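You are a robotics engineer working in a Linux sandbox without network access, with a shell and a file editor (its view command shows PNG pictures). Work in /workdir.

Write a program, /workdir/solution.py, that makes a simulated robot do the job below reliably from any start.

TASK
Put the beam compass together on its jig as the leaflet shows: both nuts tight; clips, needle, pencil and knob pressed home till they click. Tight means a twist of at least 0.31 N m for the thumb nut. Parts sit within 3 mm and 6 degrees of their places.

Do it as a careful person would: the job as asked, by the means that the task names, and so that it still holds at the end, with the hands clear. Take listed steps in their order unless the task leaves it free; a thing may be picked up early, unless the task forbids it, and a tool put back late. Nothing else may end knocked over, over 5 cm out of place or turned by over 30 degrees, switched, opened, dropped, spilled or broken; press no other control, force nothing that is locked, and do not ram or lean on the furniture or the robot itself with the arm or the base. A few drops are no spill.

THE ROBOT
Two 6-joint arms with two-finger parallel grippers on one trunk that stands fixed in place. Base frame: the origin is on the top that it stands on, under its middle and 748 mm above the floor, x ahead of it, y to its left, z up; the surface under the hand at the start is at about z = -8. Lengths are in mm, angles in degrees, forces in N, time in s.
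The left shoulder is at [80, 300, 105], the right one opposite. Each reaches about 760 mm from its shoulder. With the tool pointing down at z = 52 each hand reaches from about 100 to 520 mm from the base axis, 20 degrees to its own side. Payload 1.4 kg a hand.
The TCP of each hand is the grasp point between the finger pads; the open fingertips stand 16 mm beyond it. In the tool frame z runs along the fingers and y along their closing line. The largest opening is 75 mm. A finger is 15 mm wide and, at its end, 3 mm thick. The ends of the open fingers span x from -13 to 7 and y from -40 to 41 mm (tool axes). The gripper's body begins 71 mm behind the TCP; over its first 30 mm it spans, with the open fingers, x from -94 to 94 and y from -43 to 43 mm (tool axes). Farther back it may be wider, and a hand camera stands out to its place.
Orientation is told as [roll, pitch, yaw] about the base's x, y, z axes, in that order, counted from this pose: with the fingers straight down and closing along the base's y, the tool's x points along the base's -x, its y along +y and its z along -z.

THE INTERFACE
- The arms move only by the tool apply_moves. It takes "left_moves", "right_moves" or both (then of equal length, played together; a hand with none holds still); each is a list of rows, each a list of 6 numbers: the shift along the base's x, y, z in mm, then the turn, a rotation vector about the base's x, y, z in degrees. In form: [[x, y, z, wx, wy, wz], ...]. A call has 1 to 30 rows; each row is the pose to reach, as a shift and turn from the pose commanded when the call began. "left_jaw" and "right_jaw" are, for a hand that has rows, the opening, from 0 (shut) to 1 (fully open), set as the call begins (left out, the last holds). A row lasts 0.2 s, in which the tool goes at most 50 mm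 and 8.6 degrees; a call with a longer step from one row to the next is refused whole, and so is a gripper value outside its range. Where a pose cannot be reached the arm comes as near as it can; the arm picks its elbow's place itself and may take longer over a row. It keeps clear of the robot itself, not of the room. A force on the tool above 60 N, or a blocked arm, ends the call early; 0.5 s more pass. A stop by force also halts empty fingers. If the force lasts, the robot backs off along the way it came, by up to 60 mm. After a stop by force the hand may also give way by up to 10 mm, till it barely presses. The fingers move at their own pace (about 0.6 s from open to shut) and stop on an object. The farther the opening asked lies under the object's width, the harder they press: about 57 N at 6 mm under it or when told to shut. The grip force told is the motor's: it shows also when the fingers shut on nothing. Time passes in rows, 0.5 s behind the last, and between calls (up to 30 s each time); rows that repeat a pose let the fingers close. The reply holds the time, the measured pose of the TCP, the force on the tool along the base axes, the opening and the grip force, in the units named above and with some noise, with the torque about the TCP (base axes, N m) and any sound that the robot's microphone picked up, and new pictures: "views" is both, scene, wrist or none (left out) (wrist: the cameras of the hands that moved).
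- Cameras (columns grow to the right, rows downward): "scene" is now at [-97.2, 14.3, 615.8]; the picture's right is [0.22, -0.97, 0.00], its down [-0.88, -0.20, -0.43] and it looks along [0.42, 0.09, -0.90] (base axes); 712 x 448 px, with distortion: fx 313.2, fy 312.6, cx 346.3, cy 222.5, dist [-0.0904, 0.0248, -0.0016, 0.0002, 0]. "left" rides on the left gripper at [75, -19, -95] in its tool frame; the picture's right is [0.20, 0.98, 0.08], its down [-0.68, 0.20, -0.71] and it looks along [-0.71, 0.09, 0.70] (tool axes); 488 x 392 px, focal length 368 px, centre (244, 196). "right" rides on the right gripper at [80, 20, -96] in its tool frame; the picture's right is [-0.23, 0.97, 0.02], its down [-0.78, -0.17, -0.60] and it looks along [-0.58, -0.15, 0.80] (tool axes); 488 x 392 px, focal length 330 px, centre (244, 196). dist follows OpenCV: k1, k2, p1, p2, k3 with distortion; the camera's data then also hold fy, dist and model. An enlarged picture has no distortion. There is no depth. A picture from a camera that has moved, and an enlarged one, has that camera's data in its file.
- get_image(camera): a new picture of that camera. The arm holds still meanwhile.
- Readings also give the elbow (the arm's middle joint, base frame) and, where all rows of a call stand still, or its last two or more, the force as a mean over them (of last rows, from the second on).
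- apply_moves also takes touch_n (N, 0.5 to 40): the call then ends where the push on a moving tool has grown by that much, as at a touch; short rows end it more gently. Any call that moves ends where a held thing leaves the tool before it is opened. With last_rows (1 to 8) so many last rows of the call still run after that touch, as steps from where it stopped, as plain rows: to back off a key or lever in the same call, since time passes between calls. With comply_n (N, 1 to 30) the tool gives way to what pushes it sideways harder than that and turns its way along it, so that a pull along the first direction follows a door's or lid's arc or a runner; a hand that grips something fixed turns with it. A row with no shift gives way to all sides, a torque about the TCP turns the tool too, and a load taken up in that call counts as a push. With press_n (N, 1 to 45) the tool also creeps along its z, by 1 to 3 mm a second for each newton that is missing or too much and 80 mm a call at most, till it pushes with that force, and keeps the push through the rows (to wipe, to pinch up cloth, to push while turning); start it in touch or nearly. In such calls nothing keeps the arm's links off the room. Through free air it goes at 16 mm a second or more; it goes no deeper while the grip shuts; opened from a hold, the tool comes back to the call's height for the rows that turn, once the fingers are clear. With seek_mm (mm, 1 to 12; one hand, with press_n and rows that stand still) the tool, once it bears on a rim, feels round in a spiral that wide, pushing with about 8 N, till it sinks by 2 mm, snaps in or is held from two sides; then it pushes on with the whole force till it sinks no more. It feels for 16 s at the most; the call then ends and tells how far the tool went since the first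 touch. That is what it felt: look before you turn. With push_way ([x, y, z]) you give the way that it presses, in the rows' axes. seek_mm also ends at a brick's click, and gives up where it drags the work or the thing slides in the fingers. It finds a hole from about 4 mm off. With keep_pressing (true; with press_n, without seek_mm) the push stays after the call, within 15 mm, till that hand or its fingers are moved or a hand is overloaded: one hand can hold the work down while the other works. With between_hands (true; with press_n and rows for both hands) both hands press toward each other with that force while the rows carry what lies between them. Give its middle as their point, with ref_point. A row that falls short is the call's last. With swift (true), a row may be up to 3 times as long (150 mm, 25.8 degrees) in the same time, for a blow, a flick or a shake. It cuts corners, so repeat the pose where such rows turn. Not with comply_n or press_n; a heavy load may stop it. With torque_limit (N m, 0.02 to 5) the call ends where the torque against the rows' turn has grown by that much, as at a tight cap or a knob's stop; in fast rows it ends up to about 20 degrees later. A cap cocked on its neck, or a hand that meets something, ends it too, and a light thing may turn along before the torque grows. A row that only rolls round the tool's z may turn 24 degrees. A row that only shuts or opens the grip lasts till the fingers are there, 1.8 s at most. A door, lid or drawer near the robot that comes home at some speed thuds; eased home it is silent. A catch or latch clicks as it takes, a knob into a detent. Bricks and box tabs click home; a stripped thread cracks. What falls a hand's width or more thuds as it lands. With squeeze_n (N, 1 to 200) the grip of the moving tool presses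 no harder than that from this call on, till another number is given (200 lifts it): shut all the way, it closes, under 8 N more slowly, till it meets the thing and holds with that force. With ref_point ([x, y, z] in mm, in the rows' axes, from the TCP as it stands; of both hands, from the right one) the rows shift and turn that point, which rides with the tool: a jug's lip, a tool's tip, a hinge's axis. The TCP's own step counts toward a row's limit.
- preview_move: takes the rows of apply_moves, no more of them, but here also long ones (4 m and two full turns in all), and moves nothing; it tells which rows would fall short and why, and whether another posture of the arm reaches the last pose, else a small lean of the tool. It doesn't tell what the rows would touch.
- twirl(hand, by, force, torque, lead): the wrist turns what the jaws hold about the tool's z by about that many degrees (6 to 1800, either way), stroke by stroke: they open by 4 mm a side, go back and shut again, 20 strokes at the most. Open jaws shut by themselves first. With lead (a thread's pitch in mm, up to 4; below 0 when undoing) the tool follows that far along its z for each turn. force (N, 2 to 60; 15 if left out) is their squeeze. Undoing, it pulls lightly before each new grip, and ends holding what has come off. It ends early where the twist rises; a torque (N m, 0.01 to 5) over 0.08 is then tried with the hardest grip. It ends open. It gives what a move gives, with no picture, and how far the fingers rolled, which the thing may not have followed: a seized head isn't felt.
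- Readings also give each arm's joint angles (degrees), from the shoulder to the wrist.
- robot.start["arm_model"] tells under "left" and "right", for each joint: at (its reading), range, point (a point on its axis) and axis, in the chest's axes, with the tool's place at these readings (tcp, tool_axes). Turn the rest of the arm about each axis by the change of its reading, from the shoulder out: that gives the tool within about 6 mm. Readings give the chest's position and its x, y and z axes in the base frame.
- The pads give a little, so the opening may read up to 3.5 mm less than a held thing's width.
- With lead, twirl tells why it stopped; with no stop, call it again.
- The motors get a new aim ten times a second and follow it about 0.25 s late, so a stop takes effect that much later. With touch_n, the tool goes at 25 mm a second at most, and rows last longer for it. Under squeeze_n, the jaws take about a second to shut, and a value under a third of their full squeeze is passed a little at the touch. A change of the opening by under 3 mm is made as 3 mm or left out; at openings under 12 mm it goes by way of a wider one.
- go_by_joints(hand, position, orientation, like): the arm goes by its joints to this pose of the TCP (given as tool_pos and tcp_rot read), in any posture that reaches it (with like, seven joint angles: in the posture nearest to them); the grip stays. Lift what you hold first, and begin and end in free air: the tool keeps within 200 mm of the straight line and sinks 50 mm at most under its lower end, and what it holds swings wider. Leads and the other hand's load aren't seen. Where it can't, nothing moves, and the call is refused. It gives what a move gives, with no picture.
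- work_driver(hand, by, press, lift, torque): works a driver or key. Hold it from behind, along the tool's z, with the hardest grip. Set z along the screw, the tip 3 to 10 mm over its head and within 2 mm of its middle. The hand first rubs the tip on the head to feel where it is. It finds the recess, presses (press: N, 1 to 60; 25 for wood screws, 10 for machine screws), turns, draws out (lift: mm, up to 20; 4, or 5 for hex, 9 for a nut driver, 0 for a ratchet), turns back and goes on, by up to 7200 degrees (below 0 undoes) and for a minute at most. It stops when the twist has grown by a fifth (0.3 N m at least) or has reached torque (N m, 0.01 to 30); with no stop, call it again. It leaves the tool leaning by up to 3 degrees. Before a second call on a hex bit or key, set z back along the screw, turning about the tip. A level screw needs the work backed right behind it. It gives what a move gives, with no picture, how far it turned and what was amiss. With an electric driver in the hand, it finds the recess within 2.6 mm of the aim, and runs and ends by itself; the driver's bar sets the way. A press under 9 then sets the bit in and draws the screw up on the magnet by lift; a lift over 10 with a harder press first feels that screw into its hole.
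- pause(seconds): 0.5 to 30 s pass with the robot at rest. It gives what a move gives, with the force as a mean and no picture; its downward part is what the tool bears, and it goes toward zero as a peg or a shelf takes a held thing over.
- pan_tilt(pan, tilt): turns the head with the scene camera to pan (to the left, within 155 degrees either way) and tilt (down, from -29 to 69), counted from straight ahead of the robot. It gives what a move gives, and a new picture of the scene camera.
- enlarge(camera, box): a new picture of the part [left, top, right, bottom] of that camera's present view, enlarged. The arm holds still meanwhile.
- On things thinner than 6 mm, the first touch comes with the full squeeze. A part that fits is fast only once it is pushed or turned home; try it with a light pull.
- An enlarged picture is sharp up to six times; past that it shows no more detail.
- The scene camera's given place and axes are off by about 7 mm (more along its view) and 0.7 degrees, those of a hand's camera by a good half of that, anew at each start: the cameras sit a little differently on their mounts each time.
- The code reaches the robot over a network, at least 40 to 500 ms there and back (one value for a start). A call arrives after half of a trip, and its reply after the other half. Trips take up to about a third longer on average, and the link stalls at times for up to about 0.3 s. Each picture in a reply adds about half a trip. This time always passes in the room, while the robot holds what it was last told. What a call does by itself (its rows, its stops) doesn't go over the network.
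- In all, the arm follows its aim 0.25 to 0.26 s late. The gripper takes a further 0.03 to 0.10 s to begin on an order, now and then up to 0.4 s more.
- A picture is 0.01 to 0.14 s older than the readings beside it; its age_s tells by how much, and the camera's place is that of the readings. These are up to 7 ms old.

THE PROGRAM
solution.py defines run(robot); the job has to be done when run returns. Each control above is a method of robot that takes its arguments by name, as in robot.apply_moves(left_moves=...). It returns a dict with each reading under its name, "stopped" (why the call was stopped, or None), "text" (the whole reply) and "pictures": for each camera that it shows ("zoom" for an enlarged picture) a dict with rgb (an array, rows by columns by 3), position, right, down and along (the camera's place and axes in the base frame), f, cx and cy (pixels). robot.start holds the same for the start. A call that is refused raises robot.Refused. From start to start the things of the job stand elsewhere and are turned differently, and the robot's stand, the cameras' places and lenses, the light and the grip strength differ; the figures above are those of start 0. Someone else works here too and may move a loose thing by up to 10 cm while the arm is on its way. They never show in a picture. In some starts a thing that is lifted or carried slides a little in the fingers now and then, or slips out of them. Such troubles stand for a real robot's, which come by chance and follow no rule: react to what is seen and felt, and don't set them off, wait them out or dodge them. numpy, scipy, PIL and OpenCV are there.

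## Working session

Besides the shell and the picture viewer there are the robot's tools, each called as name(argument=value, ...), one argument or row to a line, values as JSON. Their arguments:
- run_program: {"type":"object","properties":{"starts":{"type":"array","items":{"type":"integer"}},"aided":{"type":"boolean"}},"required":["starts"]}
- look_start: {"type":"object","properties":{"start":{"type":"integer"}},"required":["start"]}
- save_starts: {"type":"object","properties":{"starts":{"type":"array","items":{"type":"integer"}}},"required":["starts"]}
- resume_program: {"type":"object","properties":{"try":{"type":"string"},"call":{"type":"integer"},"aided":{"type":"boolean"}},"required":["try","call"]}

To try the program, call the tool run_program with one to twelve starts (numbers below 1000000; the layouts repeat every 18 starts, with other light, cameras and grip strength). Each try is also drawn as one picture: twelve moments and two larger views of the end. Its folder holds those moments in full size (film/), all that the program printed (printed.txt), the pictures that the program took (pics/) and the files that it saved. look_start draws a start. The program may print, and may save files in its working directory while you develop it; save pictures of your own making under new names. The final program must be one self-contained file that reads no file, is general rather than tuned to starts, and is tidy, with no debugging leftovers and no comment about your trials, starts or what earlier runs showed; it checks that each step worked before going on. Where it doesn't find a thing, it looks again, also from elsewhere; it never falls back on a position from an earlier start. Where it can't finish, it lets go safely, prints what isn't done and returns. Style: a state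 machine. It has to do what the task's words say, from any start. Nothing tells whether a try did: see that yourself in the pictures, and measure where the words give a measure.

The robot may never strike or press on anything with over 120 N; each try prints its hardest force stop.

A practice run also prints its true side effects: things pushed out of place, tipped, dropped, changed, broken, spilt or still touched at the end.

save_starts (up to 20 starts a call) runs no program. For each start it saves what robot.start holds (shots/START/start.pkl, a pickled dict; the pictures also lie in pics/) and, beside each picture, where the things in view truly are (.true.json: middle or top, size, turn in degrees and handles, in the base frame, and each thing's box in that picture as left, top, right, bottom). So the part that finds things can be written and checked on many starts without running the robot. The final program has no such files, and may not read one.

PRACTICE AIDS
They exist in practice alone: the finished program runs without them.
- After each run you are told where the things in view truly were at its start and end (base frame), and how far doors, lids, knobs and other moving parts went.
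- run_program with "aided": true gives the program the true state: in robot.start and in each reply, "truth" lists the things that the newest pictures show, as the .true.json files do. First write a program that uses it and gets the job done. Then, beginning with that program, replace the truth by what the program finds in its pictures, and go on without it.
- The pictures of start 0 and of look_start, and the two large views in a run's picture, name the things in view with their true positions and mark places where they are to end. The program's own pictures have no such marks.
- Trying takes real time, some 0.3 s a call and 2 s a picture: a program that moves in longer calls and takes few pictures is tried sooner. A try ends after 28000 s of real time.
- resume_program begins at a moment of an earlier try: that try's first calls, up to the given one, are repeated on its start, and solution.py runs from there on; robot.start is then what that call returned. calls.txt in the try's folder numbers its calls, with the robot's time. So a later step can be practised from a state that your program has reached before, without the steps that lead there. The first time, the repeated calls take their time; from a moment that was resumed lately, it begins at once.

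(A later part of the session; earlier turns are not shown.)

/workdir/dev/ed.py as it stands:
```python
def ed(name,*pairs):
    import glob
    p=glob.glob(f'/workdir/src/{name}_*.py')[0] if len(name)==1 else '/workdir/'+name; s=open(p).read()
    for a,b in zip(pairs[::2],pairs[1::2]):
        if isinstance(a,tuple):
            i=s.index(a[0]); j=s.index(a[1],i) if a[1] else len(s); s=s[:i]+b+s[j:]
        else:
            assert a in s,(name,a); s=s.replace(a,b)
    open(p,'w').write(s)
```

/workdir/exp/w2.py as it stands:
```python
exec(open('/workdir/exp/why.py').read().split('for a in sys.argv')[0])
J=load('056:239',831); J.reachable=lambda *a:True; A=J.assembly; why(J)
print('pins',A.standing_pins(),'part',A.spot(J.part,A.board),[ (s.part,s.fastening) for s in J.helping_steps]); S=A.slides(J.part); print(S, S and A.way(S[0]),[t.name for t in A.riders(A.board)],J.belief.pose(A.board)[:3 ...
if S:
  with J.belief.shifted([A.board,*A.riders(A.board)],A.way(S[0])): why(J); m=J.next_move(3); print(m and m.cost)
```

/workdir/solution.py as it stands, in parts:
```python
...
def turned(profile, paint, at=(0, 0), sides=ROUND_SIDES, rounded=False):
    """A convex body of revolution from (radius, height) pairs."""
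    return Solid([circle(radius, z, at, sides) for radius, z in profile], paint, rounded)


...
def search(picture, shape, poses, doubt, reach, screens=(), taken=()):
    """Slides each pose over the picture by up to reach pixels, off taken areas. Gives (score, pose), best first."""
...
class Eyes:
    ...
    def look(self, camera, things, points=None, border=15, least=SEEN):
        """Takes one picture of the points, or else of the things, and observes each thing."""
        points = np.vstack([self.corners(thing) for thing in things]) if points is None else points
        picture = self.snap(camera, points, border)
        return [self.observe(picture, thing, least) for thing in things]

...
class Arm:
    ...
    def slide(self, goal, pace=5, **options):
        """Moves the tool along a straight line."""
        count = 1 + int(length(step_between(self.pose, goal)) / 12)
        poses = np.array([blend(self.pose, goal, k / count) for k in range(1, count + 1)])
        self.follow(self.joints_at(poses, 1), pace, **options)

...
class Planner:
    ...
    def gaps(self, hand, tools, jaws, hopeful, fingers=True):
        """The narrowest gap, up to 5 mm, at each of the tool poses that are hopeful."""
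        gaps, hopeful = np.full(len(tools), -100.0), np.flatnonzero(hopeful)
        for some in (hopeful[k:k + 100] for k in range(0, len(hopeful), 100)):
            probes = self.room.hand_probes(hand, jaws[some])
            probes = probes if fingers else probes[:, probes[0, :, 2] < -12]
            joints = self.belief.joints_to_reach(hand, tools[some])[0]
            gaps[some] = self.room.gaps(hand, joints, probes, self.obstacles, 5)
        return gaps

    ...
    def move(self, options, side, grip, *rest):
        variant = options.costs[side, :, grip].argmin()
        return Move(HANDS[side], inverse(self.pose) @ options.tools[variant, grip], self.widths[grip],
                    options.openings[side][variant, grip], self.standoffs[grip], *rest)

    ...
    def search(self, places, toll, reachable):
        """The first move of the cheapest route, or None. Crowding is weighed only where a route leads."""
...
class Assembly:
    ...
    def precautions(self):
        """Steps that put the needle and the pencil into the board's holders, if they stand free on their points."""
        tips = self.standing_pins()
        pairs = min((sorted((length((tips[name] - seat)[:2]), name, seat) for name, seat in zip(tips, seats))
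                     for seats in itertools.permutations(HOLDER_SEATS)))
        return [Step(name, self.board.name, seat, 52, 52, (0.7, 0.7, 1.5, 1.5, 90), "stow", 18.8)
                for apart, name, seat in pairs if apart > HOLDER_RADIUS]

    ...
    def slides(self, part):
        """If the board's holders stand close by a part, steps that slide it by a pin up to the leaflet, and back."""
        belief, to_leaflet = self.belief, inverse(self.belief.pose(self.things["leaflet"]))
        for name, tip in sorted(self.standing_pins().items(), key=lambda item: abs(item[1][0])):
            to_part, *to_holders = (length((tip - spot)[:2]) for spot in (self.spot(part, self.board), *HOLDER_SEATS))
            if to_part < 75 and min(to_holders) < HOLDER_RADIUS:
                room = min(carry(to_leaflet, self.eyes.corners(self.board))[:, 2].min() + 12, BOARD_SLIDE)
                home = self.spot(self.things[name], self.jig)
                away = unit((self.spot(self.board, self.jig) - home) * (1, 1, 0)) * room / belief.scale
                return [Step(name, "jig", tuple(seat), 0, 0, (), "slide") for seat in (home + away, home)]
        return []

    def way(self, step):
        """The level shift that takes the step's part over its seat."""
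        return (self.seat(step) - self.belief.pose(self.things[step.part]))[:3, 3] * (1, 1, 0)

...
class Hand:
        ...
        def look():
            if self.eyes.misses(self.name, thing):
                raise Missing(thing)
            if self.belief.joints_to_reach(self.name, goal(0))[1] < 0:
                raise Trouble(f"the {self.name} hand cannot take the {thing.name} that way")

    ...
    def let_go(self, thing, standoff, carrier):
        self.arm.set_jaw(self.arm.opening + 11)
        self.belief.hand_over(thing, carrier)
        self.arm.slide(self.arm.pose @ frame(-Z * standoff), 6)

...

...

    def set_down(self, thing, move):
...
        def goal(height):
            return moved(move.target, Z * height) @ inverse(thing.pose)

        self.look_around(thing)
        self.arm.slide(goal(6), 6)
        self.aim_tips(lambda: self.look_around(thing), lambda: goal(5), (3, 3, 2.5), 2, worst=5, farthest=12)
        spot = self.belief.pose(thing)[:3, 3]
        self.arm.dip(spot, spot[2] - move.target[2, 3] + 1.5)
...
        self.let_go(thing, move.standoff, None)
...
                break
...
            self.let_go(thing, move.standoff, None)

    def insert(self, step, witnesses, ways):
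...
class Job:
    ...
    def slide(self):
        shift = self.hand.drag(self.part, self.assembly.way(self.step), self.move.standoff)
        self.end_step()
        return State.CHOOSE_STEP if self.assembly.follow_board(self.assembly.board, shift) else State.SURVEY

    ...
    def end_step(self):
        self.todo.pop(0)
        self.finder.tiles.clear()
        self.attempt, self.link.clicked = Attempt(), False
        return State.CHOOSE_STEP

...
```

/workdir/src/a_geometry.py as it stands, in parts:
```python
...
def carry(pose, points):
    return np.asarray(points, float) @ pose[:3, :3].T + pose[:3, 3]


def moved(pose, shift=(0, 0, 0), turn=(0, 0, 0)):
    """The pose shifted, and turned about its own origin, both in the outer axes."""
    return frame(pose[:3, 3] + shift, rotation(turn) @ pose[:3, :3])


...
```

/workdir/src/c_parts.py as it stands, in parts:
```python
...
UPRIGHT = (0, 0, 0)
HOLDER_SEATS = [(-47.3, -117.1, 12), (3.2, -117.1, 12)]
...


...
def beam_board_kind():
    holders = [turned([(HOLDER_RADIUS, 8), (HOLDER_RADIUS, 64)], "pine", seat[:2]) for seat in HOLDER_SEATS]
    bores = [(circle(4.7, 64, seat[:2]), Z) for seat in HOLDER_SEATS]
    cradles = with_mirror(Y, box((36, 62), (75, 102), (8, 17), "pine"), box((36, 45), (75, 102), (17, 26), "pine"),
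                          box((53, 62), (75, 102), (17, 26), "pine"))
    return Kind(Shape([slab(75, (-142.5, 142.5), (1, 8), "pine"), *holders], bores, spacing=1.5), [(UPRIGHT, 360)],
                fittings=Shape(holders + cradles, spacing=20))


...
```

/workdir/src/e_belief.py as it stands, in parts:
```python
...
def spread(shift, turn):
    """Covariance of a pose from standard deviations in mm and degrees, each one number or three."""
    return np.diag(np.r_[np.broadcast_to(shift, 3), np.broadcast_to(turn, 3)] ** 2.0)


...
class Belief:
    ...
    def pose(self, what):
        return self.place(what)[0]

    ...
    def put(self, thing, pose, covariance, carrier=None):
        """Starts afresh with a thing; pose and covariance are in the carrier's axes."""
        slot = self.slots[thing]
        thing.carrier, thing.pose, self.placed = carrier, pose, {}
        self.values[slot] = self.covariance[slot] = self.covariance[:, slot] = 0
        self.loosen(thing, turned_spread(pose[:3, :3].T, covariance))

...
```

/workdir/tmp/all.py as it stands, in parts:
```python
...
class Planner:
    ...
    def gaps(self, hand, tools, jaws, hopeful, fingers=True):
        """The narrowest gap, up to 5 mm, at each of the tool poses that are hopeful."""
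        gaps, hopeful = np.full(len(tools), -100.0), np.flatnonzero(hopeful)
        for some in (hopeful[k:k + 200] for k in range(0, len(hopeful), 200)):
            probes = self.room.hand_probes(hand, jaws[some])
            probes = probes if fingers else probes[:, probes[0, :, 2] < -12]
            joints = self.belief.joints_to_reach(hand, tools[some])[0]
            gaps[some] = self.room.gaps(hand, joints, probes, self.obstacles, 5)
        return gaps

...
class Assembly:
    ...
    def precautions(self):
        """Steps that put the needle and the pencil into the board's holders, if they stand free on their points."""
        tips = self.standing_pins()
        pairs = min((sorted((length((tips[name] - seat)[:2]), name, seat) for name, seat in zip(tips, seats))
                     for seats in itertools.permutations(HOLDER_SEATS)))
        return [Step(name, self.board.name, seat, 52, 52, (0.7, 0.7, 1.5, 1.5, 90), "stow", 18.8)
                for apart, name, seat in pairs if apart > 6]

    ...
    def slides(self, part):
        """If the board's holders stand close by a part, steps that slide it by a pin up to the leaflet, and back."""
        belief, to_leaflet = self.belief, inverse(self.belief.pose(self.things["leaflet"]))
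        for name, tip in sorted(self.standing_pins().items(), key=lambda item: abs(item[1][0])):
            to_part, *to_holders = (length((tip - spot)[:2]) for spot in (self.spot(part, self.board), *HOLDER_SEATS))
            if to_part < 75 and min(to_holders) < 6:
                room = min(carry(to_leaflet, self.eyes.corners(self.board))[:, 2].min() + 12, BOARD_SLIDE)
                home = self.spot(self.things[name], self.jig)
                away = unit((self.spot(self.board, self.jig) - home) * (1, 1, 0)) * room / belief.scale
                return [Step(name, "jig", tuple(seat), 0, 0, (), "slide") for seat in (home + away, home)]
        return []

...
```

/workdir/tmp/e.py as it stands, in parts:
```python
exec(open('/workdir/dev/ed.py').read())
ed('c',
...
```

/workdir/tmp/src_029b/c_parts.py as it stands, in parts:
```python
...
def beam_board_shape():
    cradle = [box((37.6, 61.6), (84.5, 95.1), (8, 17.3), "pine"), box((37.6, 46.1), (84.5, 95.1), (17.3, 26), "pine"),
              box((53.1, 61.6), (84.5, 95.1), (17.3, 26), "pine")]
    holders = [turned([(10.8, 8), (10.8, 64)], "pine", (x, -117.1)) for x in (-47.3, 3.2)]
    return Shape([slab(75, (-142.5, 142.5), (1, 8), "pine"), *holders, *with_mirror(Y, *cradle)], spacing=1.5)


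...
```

View /workdir/tmp/a.png

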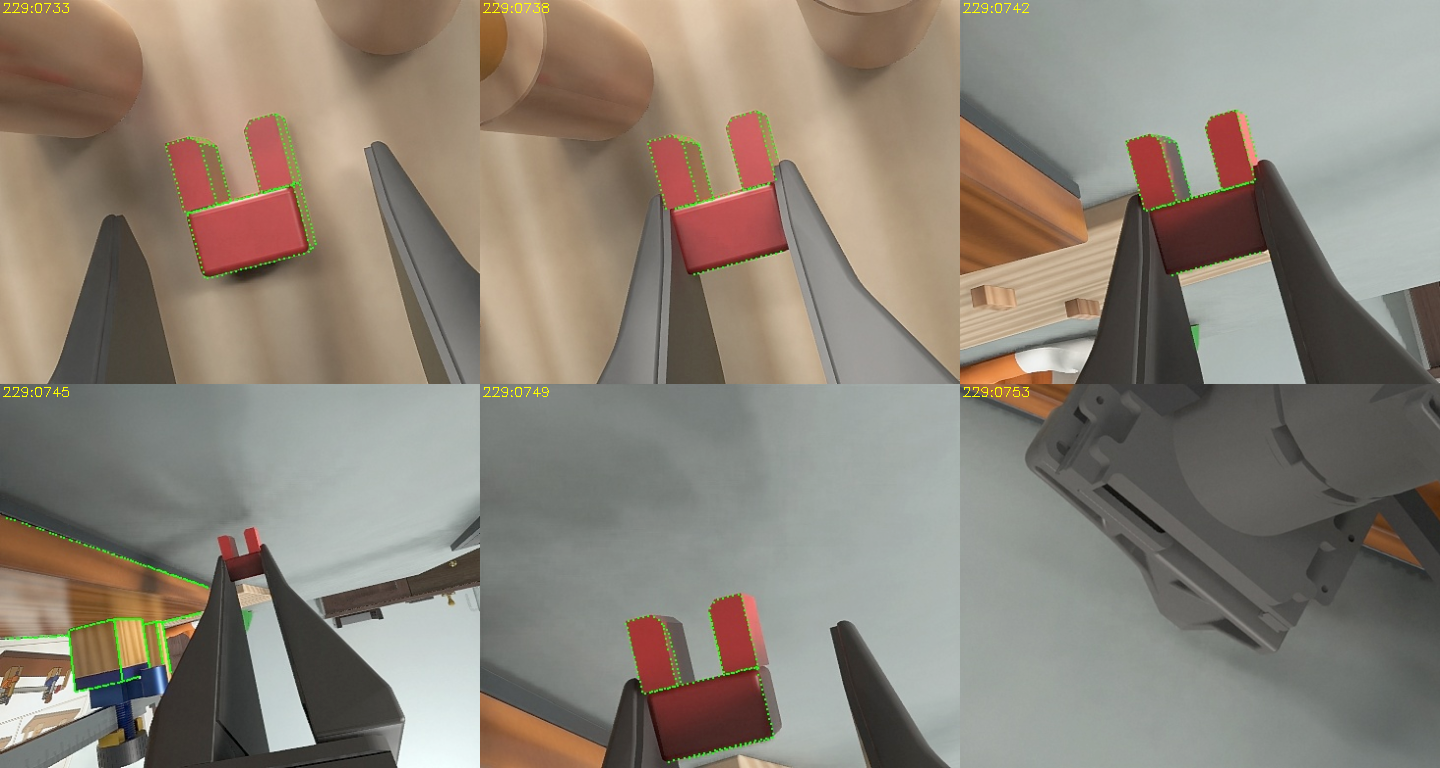

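```bash
cd /workdir && grep -n "came_along\|HOLDER_RADIUS" src/*.py; sed -n 1,12p src/c_parts.py; python3 - <<'EOF'
exec(open('/workdir/dev/ed.py').read())
ed('c','HOLDER_SEATS = [(-47.3, -117.1, 12), (3.2, -117.1, 12)]\n','HOLDER_SEATS = [(-47.3, -117.1, 12), (3.2, -117.1, 12)]\nHOLDER_RADIUS = 10.8\n',
   'turned([(10.8, 8), (10.8, 64)]','turned([(HOLDER_RADIUS, 8), (HOLDER_RADIUS, 64)]')
ed('i','if apart > 6]','if apart > HOLDER_RADIUS]','min(to_holders) < 6:','min(to_holders) < HOLDER_RADIUS:')
ed('h','hopeful[k:k + 200] for k in range(0, len(hopeful), 200)','hopeful[k:k + 100] for k in range(0, len(hopeful), 100)')
ed('k','''        self.todo.pop(0)
''','''        self.todo.pop(0)
        self.finder.tiles.clear()
''')
ed('j','''    def set_down(self, thing, move):
        def goal(height):
''','''    def came_along(self, thing, place, way):
        """Looks whether a thing, let go at a place, hangs on the fingers that have since gone this way."""
        self.belief.put(thing, place, spread(3, 5))
        seen = self.eyes.look(self.name, [thing])[0]
        return seen and carry(self.belief.pose(thing) - place, thing.kind.shape.middle) @ way > 0.5 * way @ way

    def set_down(self, thing, move):
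        """Lowers a thing and lets it go. If it hangs on a finger, it is pressed down as the jaws open wider."""
        def goal(height):
''','''        self.let_go(thing, move.standoff, None)
        self.belief.put(thing, moved(move.place, (self.belief.pose(thing) - move.target)[:3, 3]), spread(3, 5))
        self.eyes.look(self.name, [thing])
''','''        release, place = self.arm.pose, moved(move.place, (self.belief.pose(thing) - move.target)[:3, 3])
        self.let_go(thing, move.standoff, None)
        for depth in (3, 5):
            if not self.came_along(thing, place, (self.arm.pose - release)[:3, 3]):
                break
            self.arm.slide(moved(release, -Z * depth), 4, free=False)
            self.let_go(thing, move.standoff, None)
''')
EOF
cat src/*.py > solution.py && python3 -m py_compile solution.py && awk 'length>120' solution.py; grep -n "^def carry" -A4 src/a_geometry.py; grep -n "def hand_over" -A14 src/e_belief.py; (time timeout 200 python3 exp/w2.py 2>&1 | tail -9)
python3 - <<'EOF'
import glob,re
# how far the first look after a set-down moved the thing, in the logs that exist
ds=[]
for f in glob.glob('/workdir/runs/0[45]*/log.txt'):
    L=open(f).read().split('\n'); mode=None
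    for i,l in enumerate(L):
        m=re.search(r'PLAN (.*?) (left|right) (\w+) cost .* open 0 ',l)
        if m: mode=(m[1],m[3])
        if mode and mode[1]=='set_down' and ' dip ' in l:
            for k in L[i+1:i+4]:
                if 'see' in k and mode[0] in k:
                    ds.append((float(re.search(r' d ([\d.]+)mm',k)[1]),mode[0],'True' in k,f.split('/')[-2])); break
            mode=None
print(len(ds),sorted(ds)[-14:], sum(not d[2] for d in ds))
EOF
```

```text
# --------------------------------------------------------------------------- the kit, in mm at its nominal size

UPRIGHT = (0, 0, 0)
HOLDER_SEATS = [(-47.3, -117.1, 12), (3.2, -117.1, 12)]


def with_mirror(axis, *solids):
    return [*solids, *(solid.mirrored(axis) for solid in solids)]


66:def carry(pose, points):
67-    return np.asarray(points, float) @ pose[:3, :3].T + pose[:3, 3]
68-
69-
70-def moved(pose, shift=(0, 0, 0), turn=(0, 0, 0)):
205:    def hand_over(self, thing, carrier):
206-        """Lets a thing ride with another carrier from now on."""
207-        (pose, slopes), (base, base_slopes) = self.place(thing), self.place(carrier)
208-        change = np.eye(len(self.values))
209-        change[self.slots[thing]] = np.linalg.solve(twists(pose), slopes - base_slopes)
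210-        self.covariance = change @ self.covariance @ change.T
211-        self.values[self.slots[thing]] = 0
212-        thing.carrier, thing.pose, self.placed = carrier, inverse(base) @ pose, {}
213-
214-    def relative(self, viewer, what):
215-        """A thing or tool as seen from a viewer's pose and slopes, in units of its nominal size, with slopes."""
216-        (eye, eye_slopes), (pose, slopes) = viewer, self.place(what)
217-        seen = inverse(eye) @ pose
218-        slopes = np.linalg.solve(twists(frame(pose[:3, 3], eye[:3, :3])), slopes - eye_slopes)
219-        if what not in HANDS:
   right goal 1/23d/7nut 1 1/15d/10nut 1 2/30d/3nut 1 2/22d/-2beam 2/15d/-2beam
pins {'pencil': array([   5.07, -110.09,   11.58]), 'needle': array([ -46.38, -110.87,   16.62])} part [  -4.59 -154.28    6.74] [('pencil', 'stow'), ('needle', 'stow')]
[Step(part='pencil', base='jig', seat=(np.float64(281.12738782520216), np.float64(-20.402712040292926), np.float64(12.077432026762617)), depth=0, entry=0, play=(), fastening='slide', taper=0), Step(part='pencil', base='jig', seat=(np.float64(285.3555092534665), np.float64(-62.37192109385013), np.float64(12.077432026762617)), depth=0, entry=0, play=(), fastening='slide', taper=0)] [40.32  2.4  -0.  ] ['pencil', 'needle', 'knob'] [ 311.35 -256.82   -5.76] [276.85   7.37  -6.35]
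clip 2 None 0.2 [ 163. -264.    1.] up [-1.    0.   -0.01]
   left at 13/53d/-18jig 17/45d/2jig 21/53d/-17jig
   left goal 0/7d/-1beam 0/0d/-1beam 0/0d/-1nut 1 0/7d/3nut 1 0/15d/-2beam
   right at 1/23d/3jig 2/30d/3jig 2/38d/-8jig 3/15d/3jig 3/45d/-13jig
   right goal 1/23d/7nut 1 1/15d/10nut 1 2/30d/3nut 1 2/22d/-2beam 2/15d/-2beam
19.26672463608196
93 [(4.4, 'clip 2', True, '056_start232'), (4.4, 'nut 2', True, '053_start230'), (4.9, 'clip 2', True, '041_start147'), (5.3, 'clip 2', True, '056_start233'), (5.4, 'clip 1', True, '040_start143'), (5.4, 'clip 2', True, '041_start156'), (5.5, 'beam', True, '041_start154'), (5.7, 'clip 1', True, '056_start239'), (5.9, 'clip 2', True, '055_start227'), (7.0, 'nut 2', True, '056_start248'), (7.5, 'clip 1', True, '041_start151'), (8.6, 'clip 1', True, '056_start233'), (16.7, 'clip 1', True, '040_start136'), (17.9, 'clip 2', True, '056_start229')] 0
real	0m7.660s
user	0m7.520s
sys	0m0.139s
```

```bash
cd /workdir && cat src/*.py | cmp - solution.py && rm -rf bak/src_057 && cp -r src bak/src_057 && grep -c "" solution.py && df -h . | tail -1 && ps aux --sort=-rss | head -4 | cut -c1-150
```

```text
3062
/dev/vda        252G   17G   65G  21% /
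USER       PID %CPU %MEM    VSZ   RSS TTY      STAT START   TIME COMMAND
root         1  0.4  0.3  65224 13012 ?        S<Ll Jan05   2:48 /process_api --firecracker-init --addr 0.0.0.0:2024 --max-ws-buffer-size 32768 --bloc
agent     7277  0.0  0.1   5984  4980 ?        Ss   Jan05   0:00 bash /dev/fd/3
```

run_program(
  starts=[252,253,254,255,256,257,258,259,260,261],
)

```text
start 252: the program ran to its end; ended at 1798 s after 1166 calls; force stops 0; side effects: none; picture: runs/057_start252/film.png
truly, at the start (base frame, mm): needle head middle [433.0, 241.0, 31.0], turned 9.0 degrees; pencil head middle [418.0, 399.0, 21.0], turned -126.0 degrees; compass beam middle [354.0, -254.0, 19.0], turned 179.0 degrees; pressure pad middle [381.0, 340.0, 14.0], turned -104.0 degrees; pressure pad middle [365.0, 272.0, 14.0], turned -104.0 degrees; thumb nut middle [241.0, 392.0, 0.0], turned -175.0 degrees; end clip middle [209.0, -158.0, 9.0], turned 161.0 degrees; thumb nut middle [218.0, 304.0, 0.0], turned 68.0 degrees; end clip middle [280.0, -139.0, 9.0], turned 130.0 degrees; compass needle middle [232.0, -153.0, 62.0], turned -91.0 degrees; holder pencil middle [235.0, -220.0, 67.0], turned -3.0 degrees; wooden knob middle [407.0, -66.0, 5.0], turned 167.0 degrees; head board middle [378.0, 305.0, 1.0], turned -104.0 degrees; beam board middle [355.0, -204.0, 27.0], turned -91.0 degrees; white t-shirt middle [359.0, -505.0, 32.0], its own corners (two of the hem, then the upper outer ends) [[360.0, -443.0, -2.0], [363.0, -506.0, -2.0], [264.0, -542.0, -2.0], [438.0, -458.0, -2.0]], the middle of its top edge [354.0, -595.0, 0.0], 19% lying open; laundry tray middle [353.0, -504.0, 22.0], turned -91.0 degrees
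truly, at the end (base frame, mm): needle head middle [310.0, 136.0, 80.0], turned -91.0 degrees; pencil head middle [306.0, -21.0, 80.0], turned -91.0 degrees; compass beam middle [322.0, 58.0, 83.0], turned -91.0 degrees; pressure pad middle [324.0, 137.0, 95.0], turned -93.0 degrees; thumb nut middle [320.0, -21.0, 107.0], turned -21.0 degrees; end clip middle [325.0, 175.0, 87.0], turned 89.0 degrees; thumb nut middle [324.0, 136.0, 107.0], turned 178.0 degrees; end clip middle [320.0, -60.0, 87.0], turned -91.0 degrees; compass needle middle [292.0, 137.0, 76.0], turned -13.0 degrees; holder pencil middle [289.0, -20.0, 81.0], turned -14.0 degrees; wooden knob middle [292.0, 137.0, 136.0], turned -146.0 degrees; white t-shirt middle [359.0, -505.0, 32.0], its own corners (two of the hem, then the upper outer ends) [[360.0, -443.0, -2.0], [363.0, -506.0, -2.0], [264.0, -542.0, -2.0], [438.0, -458.0, -2.0]], the middle of its top edge [354.0, -595.0, 0.0], 19% lying open; head board middle [378.0, 305.0, 1.0], turned -104.0 degrees; laundry tray middle [353.0, -504.0, 22.0], turned -91.0 degrees; beam board middle [355.0, -202.0, 27.0], turned -92.0 degrees; flag middle [415.0, 586.0, 11.0], its own corners [[385.0, 511.0, -3.0], [357.0, 608.0, -7.0], [363.0, 674.0, -7.0], [510.0, 550.0, -6.0]], 36% lying open
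The compass is assembled.

start 253: the program ran to its end; ended at 2413 s after 1266 calls; force stops 0; side effects: none; picture: runs/057_start253/film.png
truly, at the start (base frame, mm): needle head middle [521.0, 470.0, 30.0], turned -32.0 degrees; pencil head middle [531.0, 407.0, 30.0], turned 70.0 degrees; compass beam middle [319.0, -102.0, 19.0], turned 173.0 degrees; pressure pad middle [452.0, 521.0, 15.0], turned -115.0 degrees; pressure pad middle [422.0, 457.0, 15.0], turned -115.0 degrees; thumb nut middle [377.0, 569.0, 10.0], turned 13.0 degrees; end clip middle [400.0, 49.0, 1.0], turned -57.0 degrees; thumb nut middle [516.0, 326.0, 1.0], turned -92.0 degrees; end clip middle [256.0, -8.0, 10.0], turned -44.0 degrees; compass needle middle [213.0, 8.0, 61.0], turned -97.0 degrees; holder pencil middle [206.0, -42.0, 66.0], turned -97.0 degrees; wooden knob middle [303.0, 61.0, 6.0], turned 168.0 degrees; white t-shirt middle [276.0, -335.0, 32.0], its own corners (two of the hem, then the upper outer ends) [[291.0, -275.0, -1.0], [280.0, -337.0, -1.0], [175.0, -350.0, -2.0], [363.0, -307.0, -2.0]], the middle of its top edge [251.0, -422.0, 1.0], 19% lying open; laundry tray middle [271.0, -332.0, 20.0], turned -104.0 degrees; beam board middle [325.0, -54.0, 27.0], turned -97.0 degrees; head board middle [443.0, 487.0, 2.0], turned -115.0 degrees
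truly, at the end (base frame, mm): needle head middle [368.0, 299.0, 78.0], turned -104.0 degrees; pencil head middle [332.0, 152.0, 78.0], turned -104.0 degrees; compass beam middle [364.0, 222.0, 81.0], turned 76.0 degrees; thumb nut middle [345.0, 148.0, 104.0], turned 158.0 degrees; end clip middle [337.0, 112.0, 85.0], turned -104.0 degrees; thumb nut middle [381.0, 296.0, 104.0], turned 170.0 degrees; compass needle middle [352.0, 303.0, 74.0], turned -56.0 degrees; holder pencil middle [316.0, 156.0, 79.0], turned -42.0 degrees; wooden knob middle [352.0, 303.0, 132.0], turned -163.0 degrees; white t-shirt middle [276.0, -335.0, 32.0], its own corners (two of the hem, then the upper outer ends) [[291.0, -275.0, -1.0], [280.0, -337.0, -1.0], [175.0, -350.0, -2.0], [363.0, -307.0, -2.0]], the middle of its top edge [251.0, -422.0, 1.0], 19% lying open; laundry tray middle [271.0, -332.0, 20.0], turned -104.0 degrees; compass jig middle [349.0, 225.0, 38.0], turned -104.0 degrees; head board middle [443.0, 487.0, 2.0], turned -115.0 degrees
VERIFY: the knob does not sit well
The compass is assembled.

start 254: the program ran to its end; ended at 2439 s after 1341 calls; force stops 0; side effects: none; picture: runs/057_start254/film.png
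truly, at the start (base frame, mm): needle head middle [406.0, 161.0, 26.0], turned 63.0 degrees; pencil head middle [336.0, 346.0, 35.0], turned -176.0 degrees; compass beam middle [323.0, -289.0, 24.0], turned 4.0 degrees; pressure pad middle [241.0, 317.0, 19.0], turned -87.0 degrees; pressure pad middle [245.0, 242.0, 19.0], turned -87.0 degrees; thumb nut middle [188.0, 335.0, 14.0], turned 152.0 degrees; end clip middle [394.0, -75.0, 6.0], turned 95.0 degrees; thumb nut middle [290.0, 226.0, 14.0], turned -145.0 degrees; end clip middle [366.0, -201.0, 15.0], turned 179.0 degrees; compass needle middle [200.0, -203.0, 65.0], turned -86.0 degrees; holder pencil middle [204.0, -253.0, 70.0], turned -86.0 degrees; wooden knob middle [173.0, -156.0, 10.0], turned 160.0 degrees; beam board middle [320.0, -242.0, 31.0], turned -86.0 degrees; head board middle [249.0, 280.0, 7.0], turned -87.0 degrees; white t-shirt middle [356.0, -543.0, 37.0], its own corners (two of the hem, then the upper outer ends) [[353.0, -481.0, 4.0], [360.0, -544.0, 4.0], [264.0, -586.0, 4.0], [432.0, -491.0, 4.0]], the middle of its top edge [356.0, -634.0, 6.0], 19% lying open; flag middle [342.0, 549.0, 17.0], its own corners [[316.0, 472.0, 4.0], [282.0, 567.0, 0.0], [284.0, 633.0, 0.0], [439.0, 520.0, 1.0]], 36% lying open
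truly, at the end (base frame, mm): needle head middle [279.0, 86.0, 82.0], turned -87.0 degrees; pencil head middle [287.0, -62.0, 82.0], turned -87.0 degrees; compass beam middle [297.0, 13.0, 84.0], turned 93.0 degrees; pressure pad middle [293.0, 88.0, 96.0], turned -89.0 degrees; thumb nut middle [300.0, -62.0, 107.0], turned 70.0 degrees; end clip middle [291.0, 124.0, 88.0], turned 93.0 degrees; thumb nut middle [293.0, 87.0, 107.0], turned 92.0 degrees; end clip middle [302.0, -98.0, 88.0], turned -87.0 degrees; compass needle middle [263.0, 86.0, 78.0], turned -166.0 degrees; holder pencil middle [270.0, -63.0, 83.0], turned 109.0 degrees; wooden knob middle [263.0, 86.0, 135.0], turned 171.0 degrees; white t-shirt middle [356.0, -543.0, 37.0], its own corners (two of the hem, then the upper outer ends) [[353.0, -481.0, 4.0], [360.0, -544.0, 4.0], [264.0, -586.0, 4.0], [432.0, -491.0, 4.0]], the middle of its top edge [356.0, -634.0, 6.0], 19% lying open; beam board middle [320.0, -242.0, 31.0], turned -86.0 degrees; head board middle [249.0, 280.0, 7.0], turned -87.0 degrees; laundry tray middle [350.0, -542.0, 25.0], turned -88.0 degrees; flag middle [342.0, 549.0, 17.0], its own corners [[316.0, 472.0, 4.0], [282.0, 567.0, 0.0], [284.0, 633.0, 0.0], [439.0, 520.0, 1.0]], 36% lying open
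INSERT: the clip 1 is not where it should be
PLACE: the clip 1 sticks on its way down
INSERT: the knob does not enter
The compass is assembled.

start 255: the program ran to its end; ended at 1978 s after 1335 calls; force stops 0; side effects: none; picture: runs/057_start255/film.png
truly, at the start (base frame, mm): needle head middle [461.0, 83.0, 19.0], turned -40.0 degrees; pencil head middle [439.0, 293.0, 29.0], turned 129.0 degrees; compass beam middle [323.0, -150.0, -4.0], turned -1.0 degrees; pressure pad middle [367.0, 302.0, 14.0], turned -95.0 degrees; pressure pad middle [360.0, 227.0, 14.0], turned -95.0 degrees; thumb nut middle [312.0, 348.0, 7.0], turned -162.0 degrees; end clip middle [393.0, -231.0, 8.0], turned -152.0 degrees; thumb nut middle [427.0, 235.0, 9.0], turned 1.0 degrees; end clip middle [198.0, -269.0, -1.0], turned 166.0 degrees; compass needle middle [246.0, -219.0, 57.0], turned 10.0 degrees; holder pencil middle [251.0, -267.0, 62.0], turned -83.0 degrees; wooden knob middle [427.0, -118.0, 4.0], turned 21.0 degrees; head board middle [369.0, 264.0, 1.0], turned -95.0 degrees; beam board middle [364.0, -250.0, 24.0], turned -83.0 degrees; flag middle [479.0, 524.0, 11.0], its own corners [[442.0, 452.0, -3.0], [423.0, 552.0, -7.0], [436.0, 616.0, -7.0], [570.0, 480.0, -6.0]], 36% lying open; white t-shirt middle [321.0, -557.0, 31.0], its own corners (two of the hem, then the upper outer ends) [[328.0, -495.0, -2.0], [325.0, -558.0, -2.0], [223.0, -585.0, -3.0], [404.0, -518.0, -3.0]], the middle of its top edge [307.0, -646.0, 0.0], 19% lying open
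truly, at the end (base frame, mm): needle head middle [328.0, 88.0, 73.0], turned -91.0 degrees; pencil head middle [326.0, -57.0, 73.0], turned -91.0 degrees; compass beam middle [340.0, 16.0, 76.0], turned -90.0 degrees; pressure pad middle [341.0, 89.0, 87.0], turned -92.0 degrees; thumb nut middle [340.0, -57.0, 98.0], turned 75.0 degrees; end clip middle [339.0, -93.0, 80.0], turned -91.0 degrees; thumb nut middle [341.0, 88.0, 98.0], turned -176.0 degrees; end clip middle [341.0, 124.0, 80.0], turned 89.0 degrees; compass needle middle [312.0, 88.0, 70.0], turned 31.0 degrees; holder pencil middle [311.0, -57.0, 74.0], turned -37.0 degrees; wooden knob middle [312.0, 88.0, 125.0], turned 83.0 degrees; white t-shirt middle [321.0, -557.0, 31.0], its own corners (two of the hem, then the upper outer ends) [[328.0, -495.0, -2.0], [325.0, -558.0, -2.0], [223.0, -585.0, -3.0], [404.0, -518.0, -3.0]], the middle of its top edge [307.0, -646.0, 0.0], 19% lying open; beam board middle [364.0, -245.0, 24.0], turned -80.0 degrees; head board middle [369.0, 264.0, 1.0], turned -95.0 degrees; laundry tray middle [315.0, -555.0, 18.0], turned -97.0 degrees; flag middle [479.0, 524.0, 11.0], its own corners [[442.0, 452.0, -3.0], [423.0, 552.0, -7.0], [436.0, 616.0, -7.0], [570.0, 480.0, -6.0]], 36% lying open
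PLAN: no hand can bring the pad 1 to its place
The compass is assembled.

start 256: the program ran to its end; ended at 1992 s after 1212 calls; force stops 0; side effects: none; picture: runs/057_start256/film.png
truly, at the start (base frame, mm): needle head middle [384.0, 251.0, 28.0], turned -109.0 degrees; pencil head middle [383.0, 366.0, 19.0], turned 40.0 degrees; compass beam middle [397.0, -273.0, 16.0], turned -175.0 degrees; pressure pad middle [326.0, 314.0, 13.0], turned -97.0 degrees; pressure pad middle [317.0, 239.0, 13.0], turned -97.0 degrees; thumb nut middle [232.0, 307.0, 8.0], turned -66.0 degrees; end clip middle [403.0, -214.0, 8.0], turned -130.0 degrees; thumb nut middle [267.0, 236.0, 8.0], turned 115.0 degrees; end clip middle [418.0, -116.0, -1.0], turned 45.0 degrees; compass needle middle [277.0, -192.0, 56.0], turned -85.0 degrees; holder pencil middle [281.0, -239.0, 61.0], turned -85.0 degrees; wooden knob middle [458.0, -90.0, 3.0], turned 17.0 degrees; head board middle [327.0, 276.0, 1.0], turned -97.0 degrees; beam board middle [394.0, -227.0, 24.0], turned -85.0 degrees; white t-shirt middle [433.0, -517.0, 31.0], its own corners (two of the hem, then the upper outer ends) [[426.0, -456.0, -2.0], [437.0, -518.0, -2.0], [344.0, -567.0, -3.0], [505.0, -460.0, -3.0]], the middle of its top edge [440.0, -608.0, -1.0], 19% lying open; laundry tray middle [427.0, -517.0, 19.0], turned -84.0 degrees
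truly, at the end (base frame, mm): needle head middle [300.0, 105.0, 73.0], turned -84.0 degrees; pencil head middle [316.0, -38.0, 73.0], turned -84.0 degrees; compass beam middle [321.0, 35.0, 75.0], turned -84.0 degrees; pressure pad middle [313.0, 107.0, 86.0], turned -86.0 degrees; thumb nut middle [328.0, -37.0, 97.0], turned 7.0 degrees; end clip middle [309.0, 142.0, 79.0], turned 96.0 degrees; thumb nut middle [312.0, 107.0, 97.0], turned -159.0 degrees; end clip middle [333.0, -72.0, 79.0], turned -83.0 degrees; compass needle middle [284.0, 104.0, 69.0], turned -87.0 degrees; holder pencil middle [300.0, -40.0, 74.0], turned -87.0 degrees; wooden knob middle [284.0, 104.0, 124.0], turned -53.0 degrees; head board middle [327.0, 276.0, 1.0], turned -97.0 degrees; white t-shirt middle [433.0, -517.0, 31.0], its own corners (two of the hem, then the upper outer ends) [[426.0, -456.0, -2.0], [437.0, -518.0, -2.0], [344.0, -567.0, -3.0], [505.0, -460.0, -3.0]], the middle of its top edge [440.0, -608.0, -1.0], 19% lying open; beam board middle [393.0, -227.0, 24.0], turned -85.0 degrees; flag middle [343.0, 572.0, 11.0], its own corners [[323.0, 493.0, -3.0], [282.0, 586.0, -7.0], [280.0, 651.0, -7.0], [442.0, 549.0, -6.0]], 36% lying open; laundry tray middle [427.0, -517.0, 19.0], turned -84.0 degrees
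truly, parts that move: light switch rocker turns from -7 (shut) to 7 (open) degrees: 7 at the start, 7 to 7 on the way, 7 at the end
TAKE: the nut 2 is not where it should be
The compass is assembled.

start 257: the program ran to its end; ended at 2755 s after 1438 calls; force stops 0; side effects: none; picture: runs/057_start257/film.png
truly, at the start (base frame, mm): needle head middle [429.0, 46.0, 17.0], turned 63.0 degrees; pencil head middle [430.0, 190.0, 26.0], turned 178.0 degrees; compass beam middle [366.0, -360.0, 15.0], turned -179.0 degrees; pressure pad middle [359.0, 238.0, 11.0], turned -101.0 degrees; pressure pad middle [343.0, 159.0, 11.0], turned -101.0 degrees; thumb nut middle [330.0, 266.0, 6.0], turned 155.0 degrees; end clip middle [351.0, -223.0, -2.0], turned -100.0 degrees; thumb nut middle [424.0, 111.0, 6.0], turned -86.0 degrees; end clip middle [212.0, -311.0, -2.0], turned 66.0 degrees; compass needle middle [251.0, -272.0, 55.0], turned -89.0 degrees; holder pencil middle [263.0, -330.0, 59.0], turned 94.0 degrees; wooden knob middle [402.0, -256.0, 11.0], turned 40.0 degrees; beam board middle [365.0, -314.0, 22.0], turned -89.0 degrees; head board middle [357.0, 197.0, -1.0], turned -101.0 degrees; flag middle [430.0, 477.0, 9.0], its own corners [[398.0, 403.0, -5.0], [372.0, 501.0, -8.0], [380.0, 566.0, -8.0], [524.0, 440.0, -7.0]], 36% lying open; compass jig middle [309.0, -49.0, 33.0], turned -93.0 degrees
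truly, at the end (base frame, mm): needle head middle [314.0, 24.0, 71.0], turned -93.0 degrees; pencil head middle [308.0, -120.0, 71.0], turned -93.0 degrees; compass beam middle [324.0, -49.0, 73.0], turned -93.0 degrees; pressure pad middle [327.0, 23.0, 85.0], turned -95.0 degrees; pressure pad middle [321.0, -121.0, 85.0], turned -94.0 degrees; thumb nut middle [327.0, 23.0, 95.0], turned -117.0 degrees; end clip middle [319.0, -156.0, 77.0], turned -93.0 degrees; thumb nut middle [321.0, -121.0, 95.0], turned 26.0 degrees; end clip middle [329.0, 59.0, 77.0], turned 87.0 degrees; compass needle middle [298.0, 24.0, 67.0], turned -89.0 degrees; holder pencil middle [292.0, -120.0, 72.0], turned 175.0 degrees; wooden knob middle [298.0, 24.0, 122.0], turned 84.0 degrees; beam board middle [358.0, -295.0, 22.0], turned -94.0 degrees; flag middle [430.0, 477.0, 9.0], its own corners [[398.0, 403.0, -5.0], [372.0, 501.0, -8.0], [380.0, 566.0, -8.0], [524.0, 440.0, -7.0]], 36% lying open; head board middle [357.0, 197.0, -1.0], turned -101.0 degrees; white t-shirt middle [350.0, -612.0, 30.0], its own corners (two of the hem, then the upper outer ends) [[352.0, -550.0, -4.0], [354.0, -614.0, -4.0], [254.0, -647.0, -4.0], [430.0, -567.0, -4.0]], the middle of its top edge [342.0, -703.0, -2.0], 19% lying open
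APPROACH: the nut 1 is not where it was
SCREW: the left hand does not get into place
CARRY: the left arm has no free way
CARRY: the left arm has no free way
TAKE: the left arm has no free way
The compass is assembled.

start 258: the program ran to its end; ended at 1924 s after 1256 calls; force stops 0; side effects: none; picture: runs/057_start258/film.png
truly, at the start (base frame, mm): needle head middle [438.0, 146.0, 22.0], turned -17.0 degrees; pencil head middle [495.0, 344.0, 25.0], turned 54.0 degrees; compass beam middle [293.0, -270.0, 19.0], turned -1.0 degrees; pressure pad middle [366.0, 350.0, 15.0], turned 66.0 degrees; pressure pad middle [357.0, 277.0, 15.0], turned -100.0 degrees; thumb nut middle [292.0, 382.0, 10.0], turned -119.0 degrees; end clip middle [306.0, -166.0, 10.0], turned 81.0 degrees; thumb nut middle [274.0, 271.0, 10.0], turned 43.0 degrees; end clip middle [380.0, -89.0, 0.0], turned -93.0 degrees; compass needle middle [171.0, -169.0, 63.0], turned -91.0 degrees; holder pencil middle [170.0, -221.0, 68.0], turned -91.0 degrees; wooden knob middle [366.0, -235.0, 15.0], turned 37.0 degrees; head board middle [370.0, 316.0, 2.0], turned -100.0 degrees; beam board middle [294.0, -219.0, 27.0], turned -91.0 degrees; white t-shirt middle [255.0, -507.0, 32.0], its own corners (two of the hem, then the upper outer ends) [[266.0, -446.0, -2.0], [259.0, -509.0, -2.0], [156.0, -529.0, -2.0], [341.0, -474.0, -2.0]], the middle of its top edge [235.0, -596.0, 0.0], 19% lying open; compass jig middle [293.0, 56.0, 39.0], turned -101.0 degrees
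truly, at the end (base frame, mm): needle head middle [310.0, 134.0, 80.0], turned -101.0 degrees; pencil head middle [281.0, -21.0, 80.0], turned -101.0 degrees; compass beam middle [310.0, 54.0, 83.0], turned 79.0 degrees; pressure pad middle [324.0, 131.0, 96.0], turned 79.0 degrees; thumb nut middle [295.0, -24.0, 107.0], turned -125.0 degrees; end clip middle [331.0, 170.0, 87.0], turned 79.0 degrees; thumb nut middle [324.0, 131.0, 107.0], turned 77.0 degrees; end clip middle [288.0, -61.0, 87.0], turned -101.0 degrees; compass needle middle [293.0, 137.0, 76.0], turned -24.0 degrees; holder pencil middle [264.0, -18.0, 82.0], turned -15.0 degrees; wooden knob middle [293.0, 137.0, 136.0], turned -11.0 degrees; white t-shirt middle [255.0, -507.0, 32.0], its own corners (two of the hem, then the upper outer ends) [[266.0, -446.0, -2.0], [259.0, -509.0, -2.0], [156.0, -529.0, -2.0], [341.0, -474.0, -2.0]], the middle of its top edge [235.0, -596.0, 0.0], 19% lying open; head board middle [370.0, 316.0, 2.0], turned -100.0 degrees; laundry tray middle [250.0, -505.0, 21.0], turned -101.0 degrees; beam board middle [294.0, -219.0, 27.0], turned -91.0 degrees; flag middle [486.0, 560.0, 11.0], its own corners [[444.0, 491.0, -2.0], [432.0, 592.0, -6.0], [449.0, 655.0, -6.0], [574.0, 510.0, -5.0]], 36% lying open
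TAKE: the clip 2 is not where it should be
VERIFY: the knob does not sit well
The compass is assembled.

start 259: the program ran to its end; ended at 2181 s after 1457 calls; force stops 0; side effects: none; picture: runs/057_start259/film.png
truly, at the start (base frame, mm): needle head middle [402.0, 92.0, 21.0], turned -32.0 degrees; pencil head middle [331.0, 249.0, 30.0], turned 162.0 degrees; compass beam middle [447.0, -411.0, 19.0], turned 7.0 degrees; pressure pad middle [270.0, 178.0, 15.0], turned -64.0 degrees; pressure pad middle [302.0, 110.0, 15.0], turned -64.0 degrees; thumb nut middle [230.0, 123.0, 11.0], turned 1.0 degrees; end clip middle [365.0, -336.0, 10.0], turned 138.0 degrees; thumb nut middle [341.0, 108.0, 11.0], turned 62.0 degrees; end clip middle [457.0, -251.0, 2.0], turned 172.0 degrees; compass needle middle [326.0, -322.0, 58.0], turned 62.0 degrees; holder pencil middle [331.0, -383.0, 63.0], turned -83.0 degrees; wooden knob middle [385.0, -280.0, 6.0], turned 144.0 degrees; beam board middle [442.0, -366.0, 26.0], turned -83.0 degrees; flag middle [298.0, 414.0, 14.0], its own corners [[287.0, 334.0, 0.0], [236.0, 421.0, -4.0], [226.0, 486.0, -4.0], [399.0, 403.0, -3.0]], 36% lying open; head board middle [292.0, 147.0, 3.0], turned -64.0 degrees; compass jig middle [323.0, -125.0, 37.0], turned -77.0 degrees
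truly, at the end (base frame, mm): needle head middle [308.0, -55.0, 74.0], turned -77.0 degrees; pencil head middle [341.0, -193.0, 74.0], turned -77.0 degrees; compass beam middle [337.0, -121.0, 77.0], turned 103.0 degrees; pressure pad middle [321.0, -52.0, 88.0], turned -78.0 degrees; thumb nut middle [321.0, -52.0, 98.0], turned 162.0 degrees; end clip middle [313.0, -18.0, 80.0], turned 103.0 degrees; thumb nut middle [353.0, -190.0, 98.0], turned -119.0 degrees; end clip middle [362.0, -224.0, 80.0], turned -76.0 degrees; compass needle middle [293.0, -59.0, 71.0], turned 105.0 degrees; holder pencil middle [326.0, -197.0, 75.0], turned -45.0 degrees; wooden knob middle [293.0, -59.0, 125.0], turned -158.0 degrees; flag middle [298.0, 414.0, 14.0], its own corners [[287.0, 334.0, 0.0], [236.0, 421.0, -4.0], [226.0, 486.0, -4.0], [399.0, 403.0, -3.0]], 36% lying open; beam board middle [441.0, -365.0, 26.0], turned -83.0 degrees; compass jig middle [323.0, -125.0, 37.0], turned -77.0 degrees; head board middle [292.0, 147.0, 3.0], turned -64.0 degrees
truly, parts that move: light switch rocker turns from -7 (shut) to 7 (open) degrees: 7 at the start, 7 to 7 on the way, 7 at the end
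APPROACH: the pad 1 is not where it was
TAKE: the pad 1 is not where it should be
The compass is assembled.

start 260: the program ran to its end; ended at 2211 s after 1261 calls; force stops 0; side effects: none; picture: runs/057_start260/film.png
truly, at the start (base frame, mm): needle head middle [390.0, 140.0, 25.0], turned -4.0 degrees; pencil head middle [376.0, 296.0, 34.0], turned 99.0 degrees; compass beam middle [401.0, -313.0, 22.0], turned -164.0 degrees; pressure pad middle [267.0, 327.0, 17.0], turned -82.0 degrees; pressure pad middle [278.0, 255.0, 17.0], turned -82.0 degrees; thumb nut middle [194.0, 339.0, 12.0], turned -81.0 degrees; end clip middle [444.0, -269.0, 13.0], turned 77.0 degrees; thumb nut middle [180.0, 118.0, 4.0], turned 36.0 degrees; end clip middle [235.0, -138.0, 4.0], turned 166.0 degrees; compass needle middle [254.0, -254.0, 66.0], turned -74.0 degrees; holder pencil middle [269.0, -304.0, 71.0], turned -74.0 degrees; wooden knob middle [415.0, -64.0, 8.0], turned 3.0 degrees; beam board middle [386.0, -265.0, 30.0], turned -74.0 degrees; head board middle [278.0, 292.0, 5.0], turned -82.0 degrees; white t-shirt middle [461.0, -513.0, 35.0], its own corners (two of the hem, then the upper outer ends) [[450.0, -452.0, 1.0], [465.0, -513.0, 1.0], [376.0, -568.0, 1.0], [529.0, -451.0, 1.0]], the middle of its top edge [474.0, -603.0, 3.0], 19% lying open; laundry tray middle [455.0, -513.0, 22.0], turned -80.0 degrees
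truly, at the end (base frame, mm): needle head middle [282.0, 105.0, 84.0], turned -80.0 degrees; pencil head middle [311.0, -50.0, 84.0], turned -80.0 degrees; compass beam middle [311.0, 31.0, 87.0], turned -79.0 degrees; pressure pad middle [296.0, 108.0, 99.0], turned -81.0 degrees; thumb nut middle [296.0, 108.0, 111.0], turned -169.0 degrees; end clip middle [289.0, 146.0, 91.0], turned -79.0 degrees; thumb nut middle [325.0, -47.0, 111.0], turned 104.0 degrees; end clip middle [332.0, -85.0, 91.0], turned -80.0 degrees; compass needle middle [265.0, 102.0, 80.0], turned -37.0 degrees; holder pencil middle [294.0, -53.0, 85.0], turned -45.0 degrees; wooden knob middle [265.0, 102.0, 140.0], turned -177.0 degrees; head board middle [278.0, 292.0, 5.0], turned -82.0 degrees; beam board middle [386.0, -265.0, 30.0], turned -74.0 degrees; white t-shirt middle [461.0, -513.0, 35.0], its own corners (two of the hem, then the upper outer ends) [[450.0, -452.0, 1.0], [465.0, -513.0, 1.0], [376.0, -568.0, 1.0], [529.0, -451.0, 1.0]], the middle of its top edge [474.0, -603.0, 3.0], 19% lying open; flag middle [294.0, 567.0, 15.0], its own corners [[280.0, 487.0, 1.0], [232.0, 577.0, -3.0], [225.0, 642.0, -3.0], [394.0, 551.0, -2.0]], 36% lying open; laundry tray middle [455.0, -513.0, 22.0], turned -80.0 degrees
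APPROACH: the clip 1 is not where it was
The compass is assembled.

start 261: the program ran to its end; ended at 2673 s after 2099 calls; force stops 0; side effects: beam jig was pushed out of place; picture: runs/057_start261/film.png
truly, at the start (base frame, mm): needle head middle [479.0, 407.0, 21.0], turned -134.0 degrees; pencil head middle [511.0, 609.0, 30.0], turned 129.0 degrees; compass beam middle [313.0, 2.0, 19.0], turned 169.0 degrees; pressure pad middle [409.0, 629.0, 16.0], turned -103.0 degrees; pressure pad middle [393.0, 559.0, 16.0], turned -103.0 degrees; thumb nut middle [325.0, 631.0, 11.0], turned 23.0 degrees; end clip middle [323.0, 38.0, 10.0], turned 132.0 degrees; thumb nut middle [335.0, 520.0, 2.0], turned -40.0 degrees; end clip middle [396.0, 47.0, 10.0], turned 36.0 degrees; compass needle middle [236.0, 115.0, 58.0], turned -154.0 degrees; holder pencil middle [213.0, 65.0, 63.0], turned 43.0 degrees; wooden knob middle [412.0, 205.0, 7.0], turned -157.0 degrees; white t-shirt middle [294.0, -238.0, 34.0], its own corners (two of the hem, then the upper outer ends) [[307.0, -178.0, 1.0], [298.0, -240.0, 1.0], [194.0, -257.0, 1.0], [380.0, -207.0, 1.0]], the middle of its top edge [272.0, -326.0, 3.0], 19% lying open; laundry tray middle [289.0, -236.0, 25.0], turned -102.0 degrees; head board middle [407.0, 592.0, 4.0], turned -103.0 degrees; compass jig middle [344.0, 324.0, 37.0], turned -102.0 degrees
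truly, at the end (base frame, mm): needle head middle [257.0, 471.0, 13.0], turned -63.0 degrees; pencil head middle [466.0, 468.0, 42.0], turned 28.0 degrees; compass beam middle [280.0, 402.0, 22.0], turned -64.0 degrees; pressure pad middle [546.0, 423.0, -1.0], turned 0.0 degrees; thumb nut middle [292.0, 461.0, 23.0], turned -179.0 degrees; end clip middle [323.0, 39.0, 10.0], turned 127.0 degrees; thumb nut middle [233.0, 459.0, 11.0], turned 54.0 degrees; end clip middle [396.0, 47.0, 10.0], turned 34.0 degrees; compass needle middle [237.0, 116.0, 58.0], turned -155.0 degrees; holder pencil middle [213.0, 66.0, 63.0], turned 43.0 degrees; wooden knob middle [335.0, 167.0, 6.0], turned -96.0 degrees; compass jig middle [383.0, 455.0, 37.0], turned 28.0 degrees; compass leaflet middle [653.0, 237.0, 128.0], turned -100.0 degrees
SCREW: the nut 1 does not get tight
SCREW: the nut 1 is not where it should be
SCREW: the nut 1 is not where it should be
SCREW: the nut 1 is not where it should be
TAKE: the left hand does not get into place
APPROACH: the nut 1 is not where it was
APPROACH: the nut 1 is not where it was
APPROACH: the nut 1 is not where it was
APPROACH: the nut 1 is not where it was
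APPROACH: the nut 1 is not where it was
APPROACH: the nut 1 is not where it was
Not done: nut 1, nut 2, clip 1, clip 2, needle, pencil, knob
```

```bash
cd /workdir && cp solution.py bak/solution_057.py && ls runs/057_start261 runs/057_start261/film && ls runs/057_start261/pics | wc -l && ls runs/057_start261/pics | sed -n '300,306p' && sed -n '400,410p' runs/057_start261/calls.txt | cut -c1-300
```

```text
runs/057_start261:
calls.txt
film
film.png
pics
printed.txt
solution.py

runs/057_start261/film:
00_0s.png
01_239s.png
02_734s.png
03_1687s.png
04_1852s.png
05_1969s.png
06_2005s.png
07_2040s.png
08_2140s.png
09_2377s.png
10_2436s.png
11_2673s.png
1818
1429_zoom.png
1430_zoom.json
1430_zoom.png
1431_zoom.json
1431_zoom.png
1432_zoom.json
1432_zoom.png
400 542.6 s apply_moves
401 544.5 s apply_moves
402 544.8 s enlarge
403 545.2 s enlarge
404 545.6 s enlarge
405 546.0 s enlarge
406 547.4 s preview_move
407 547.6 s preview_move
408 548.5 s go_by_joints
409 554.9 s apply_moves
410 555.1 s enlarge
```

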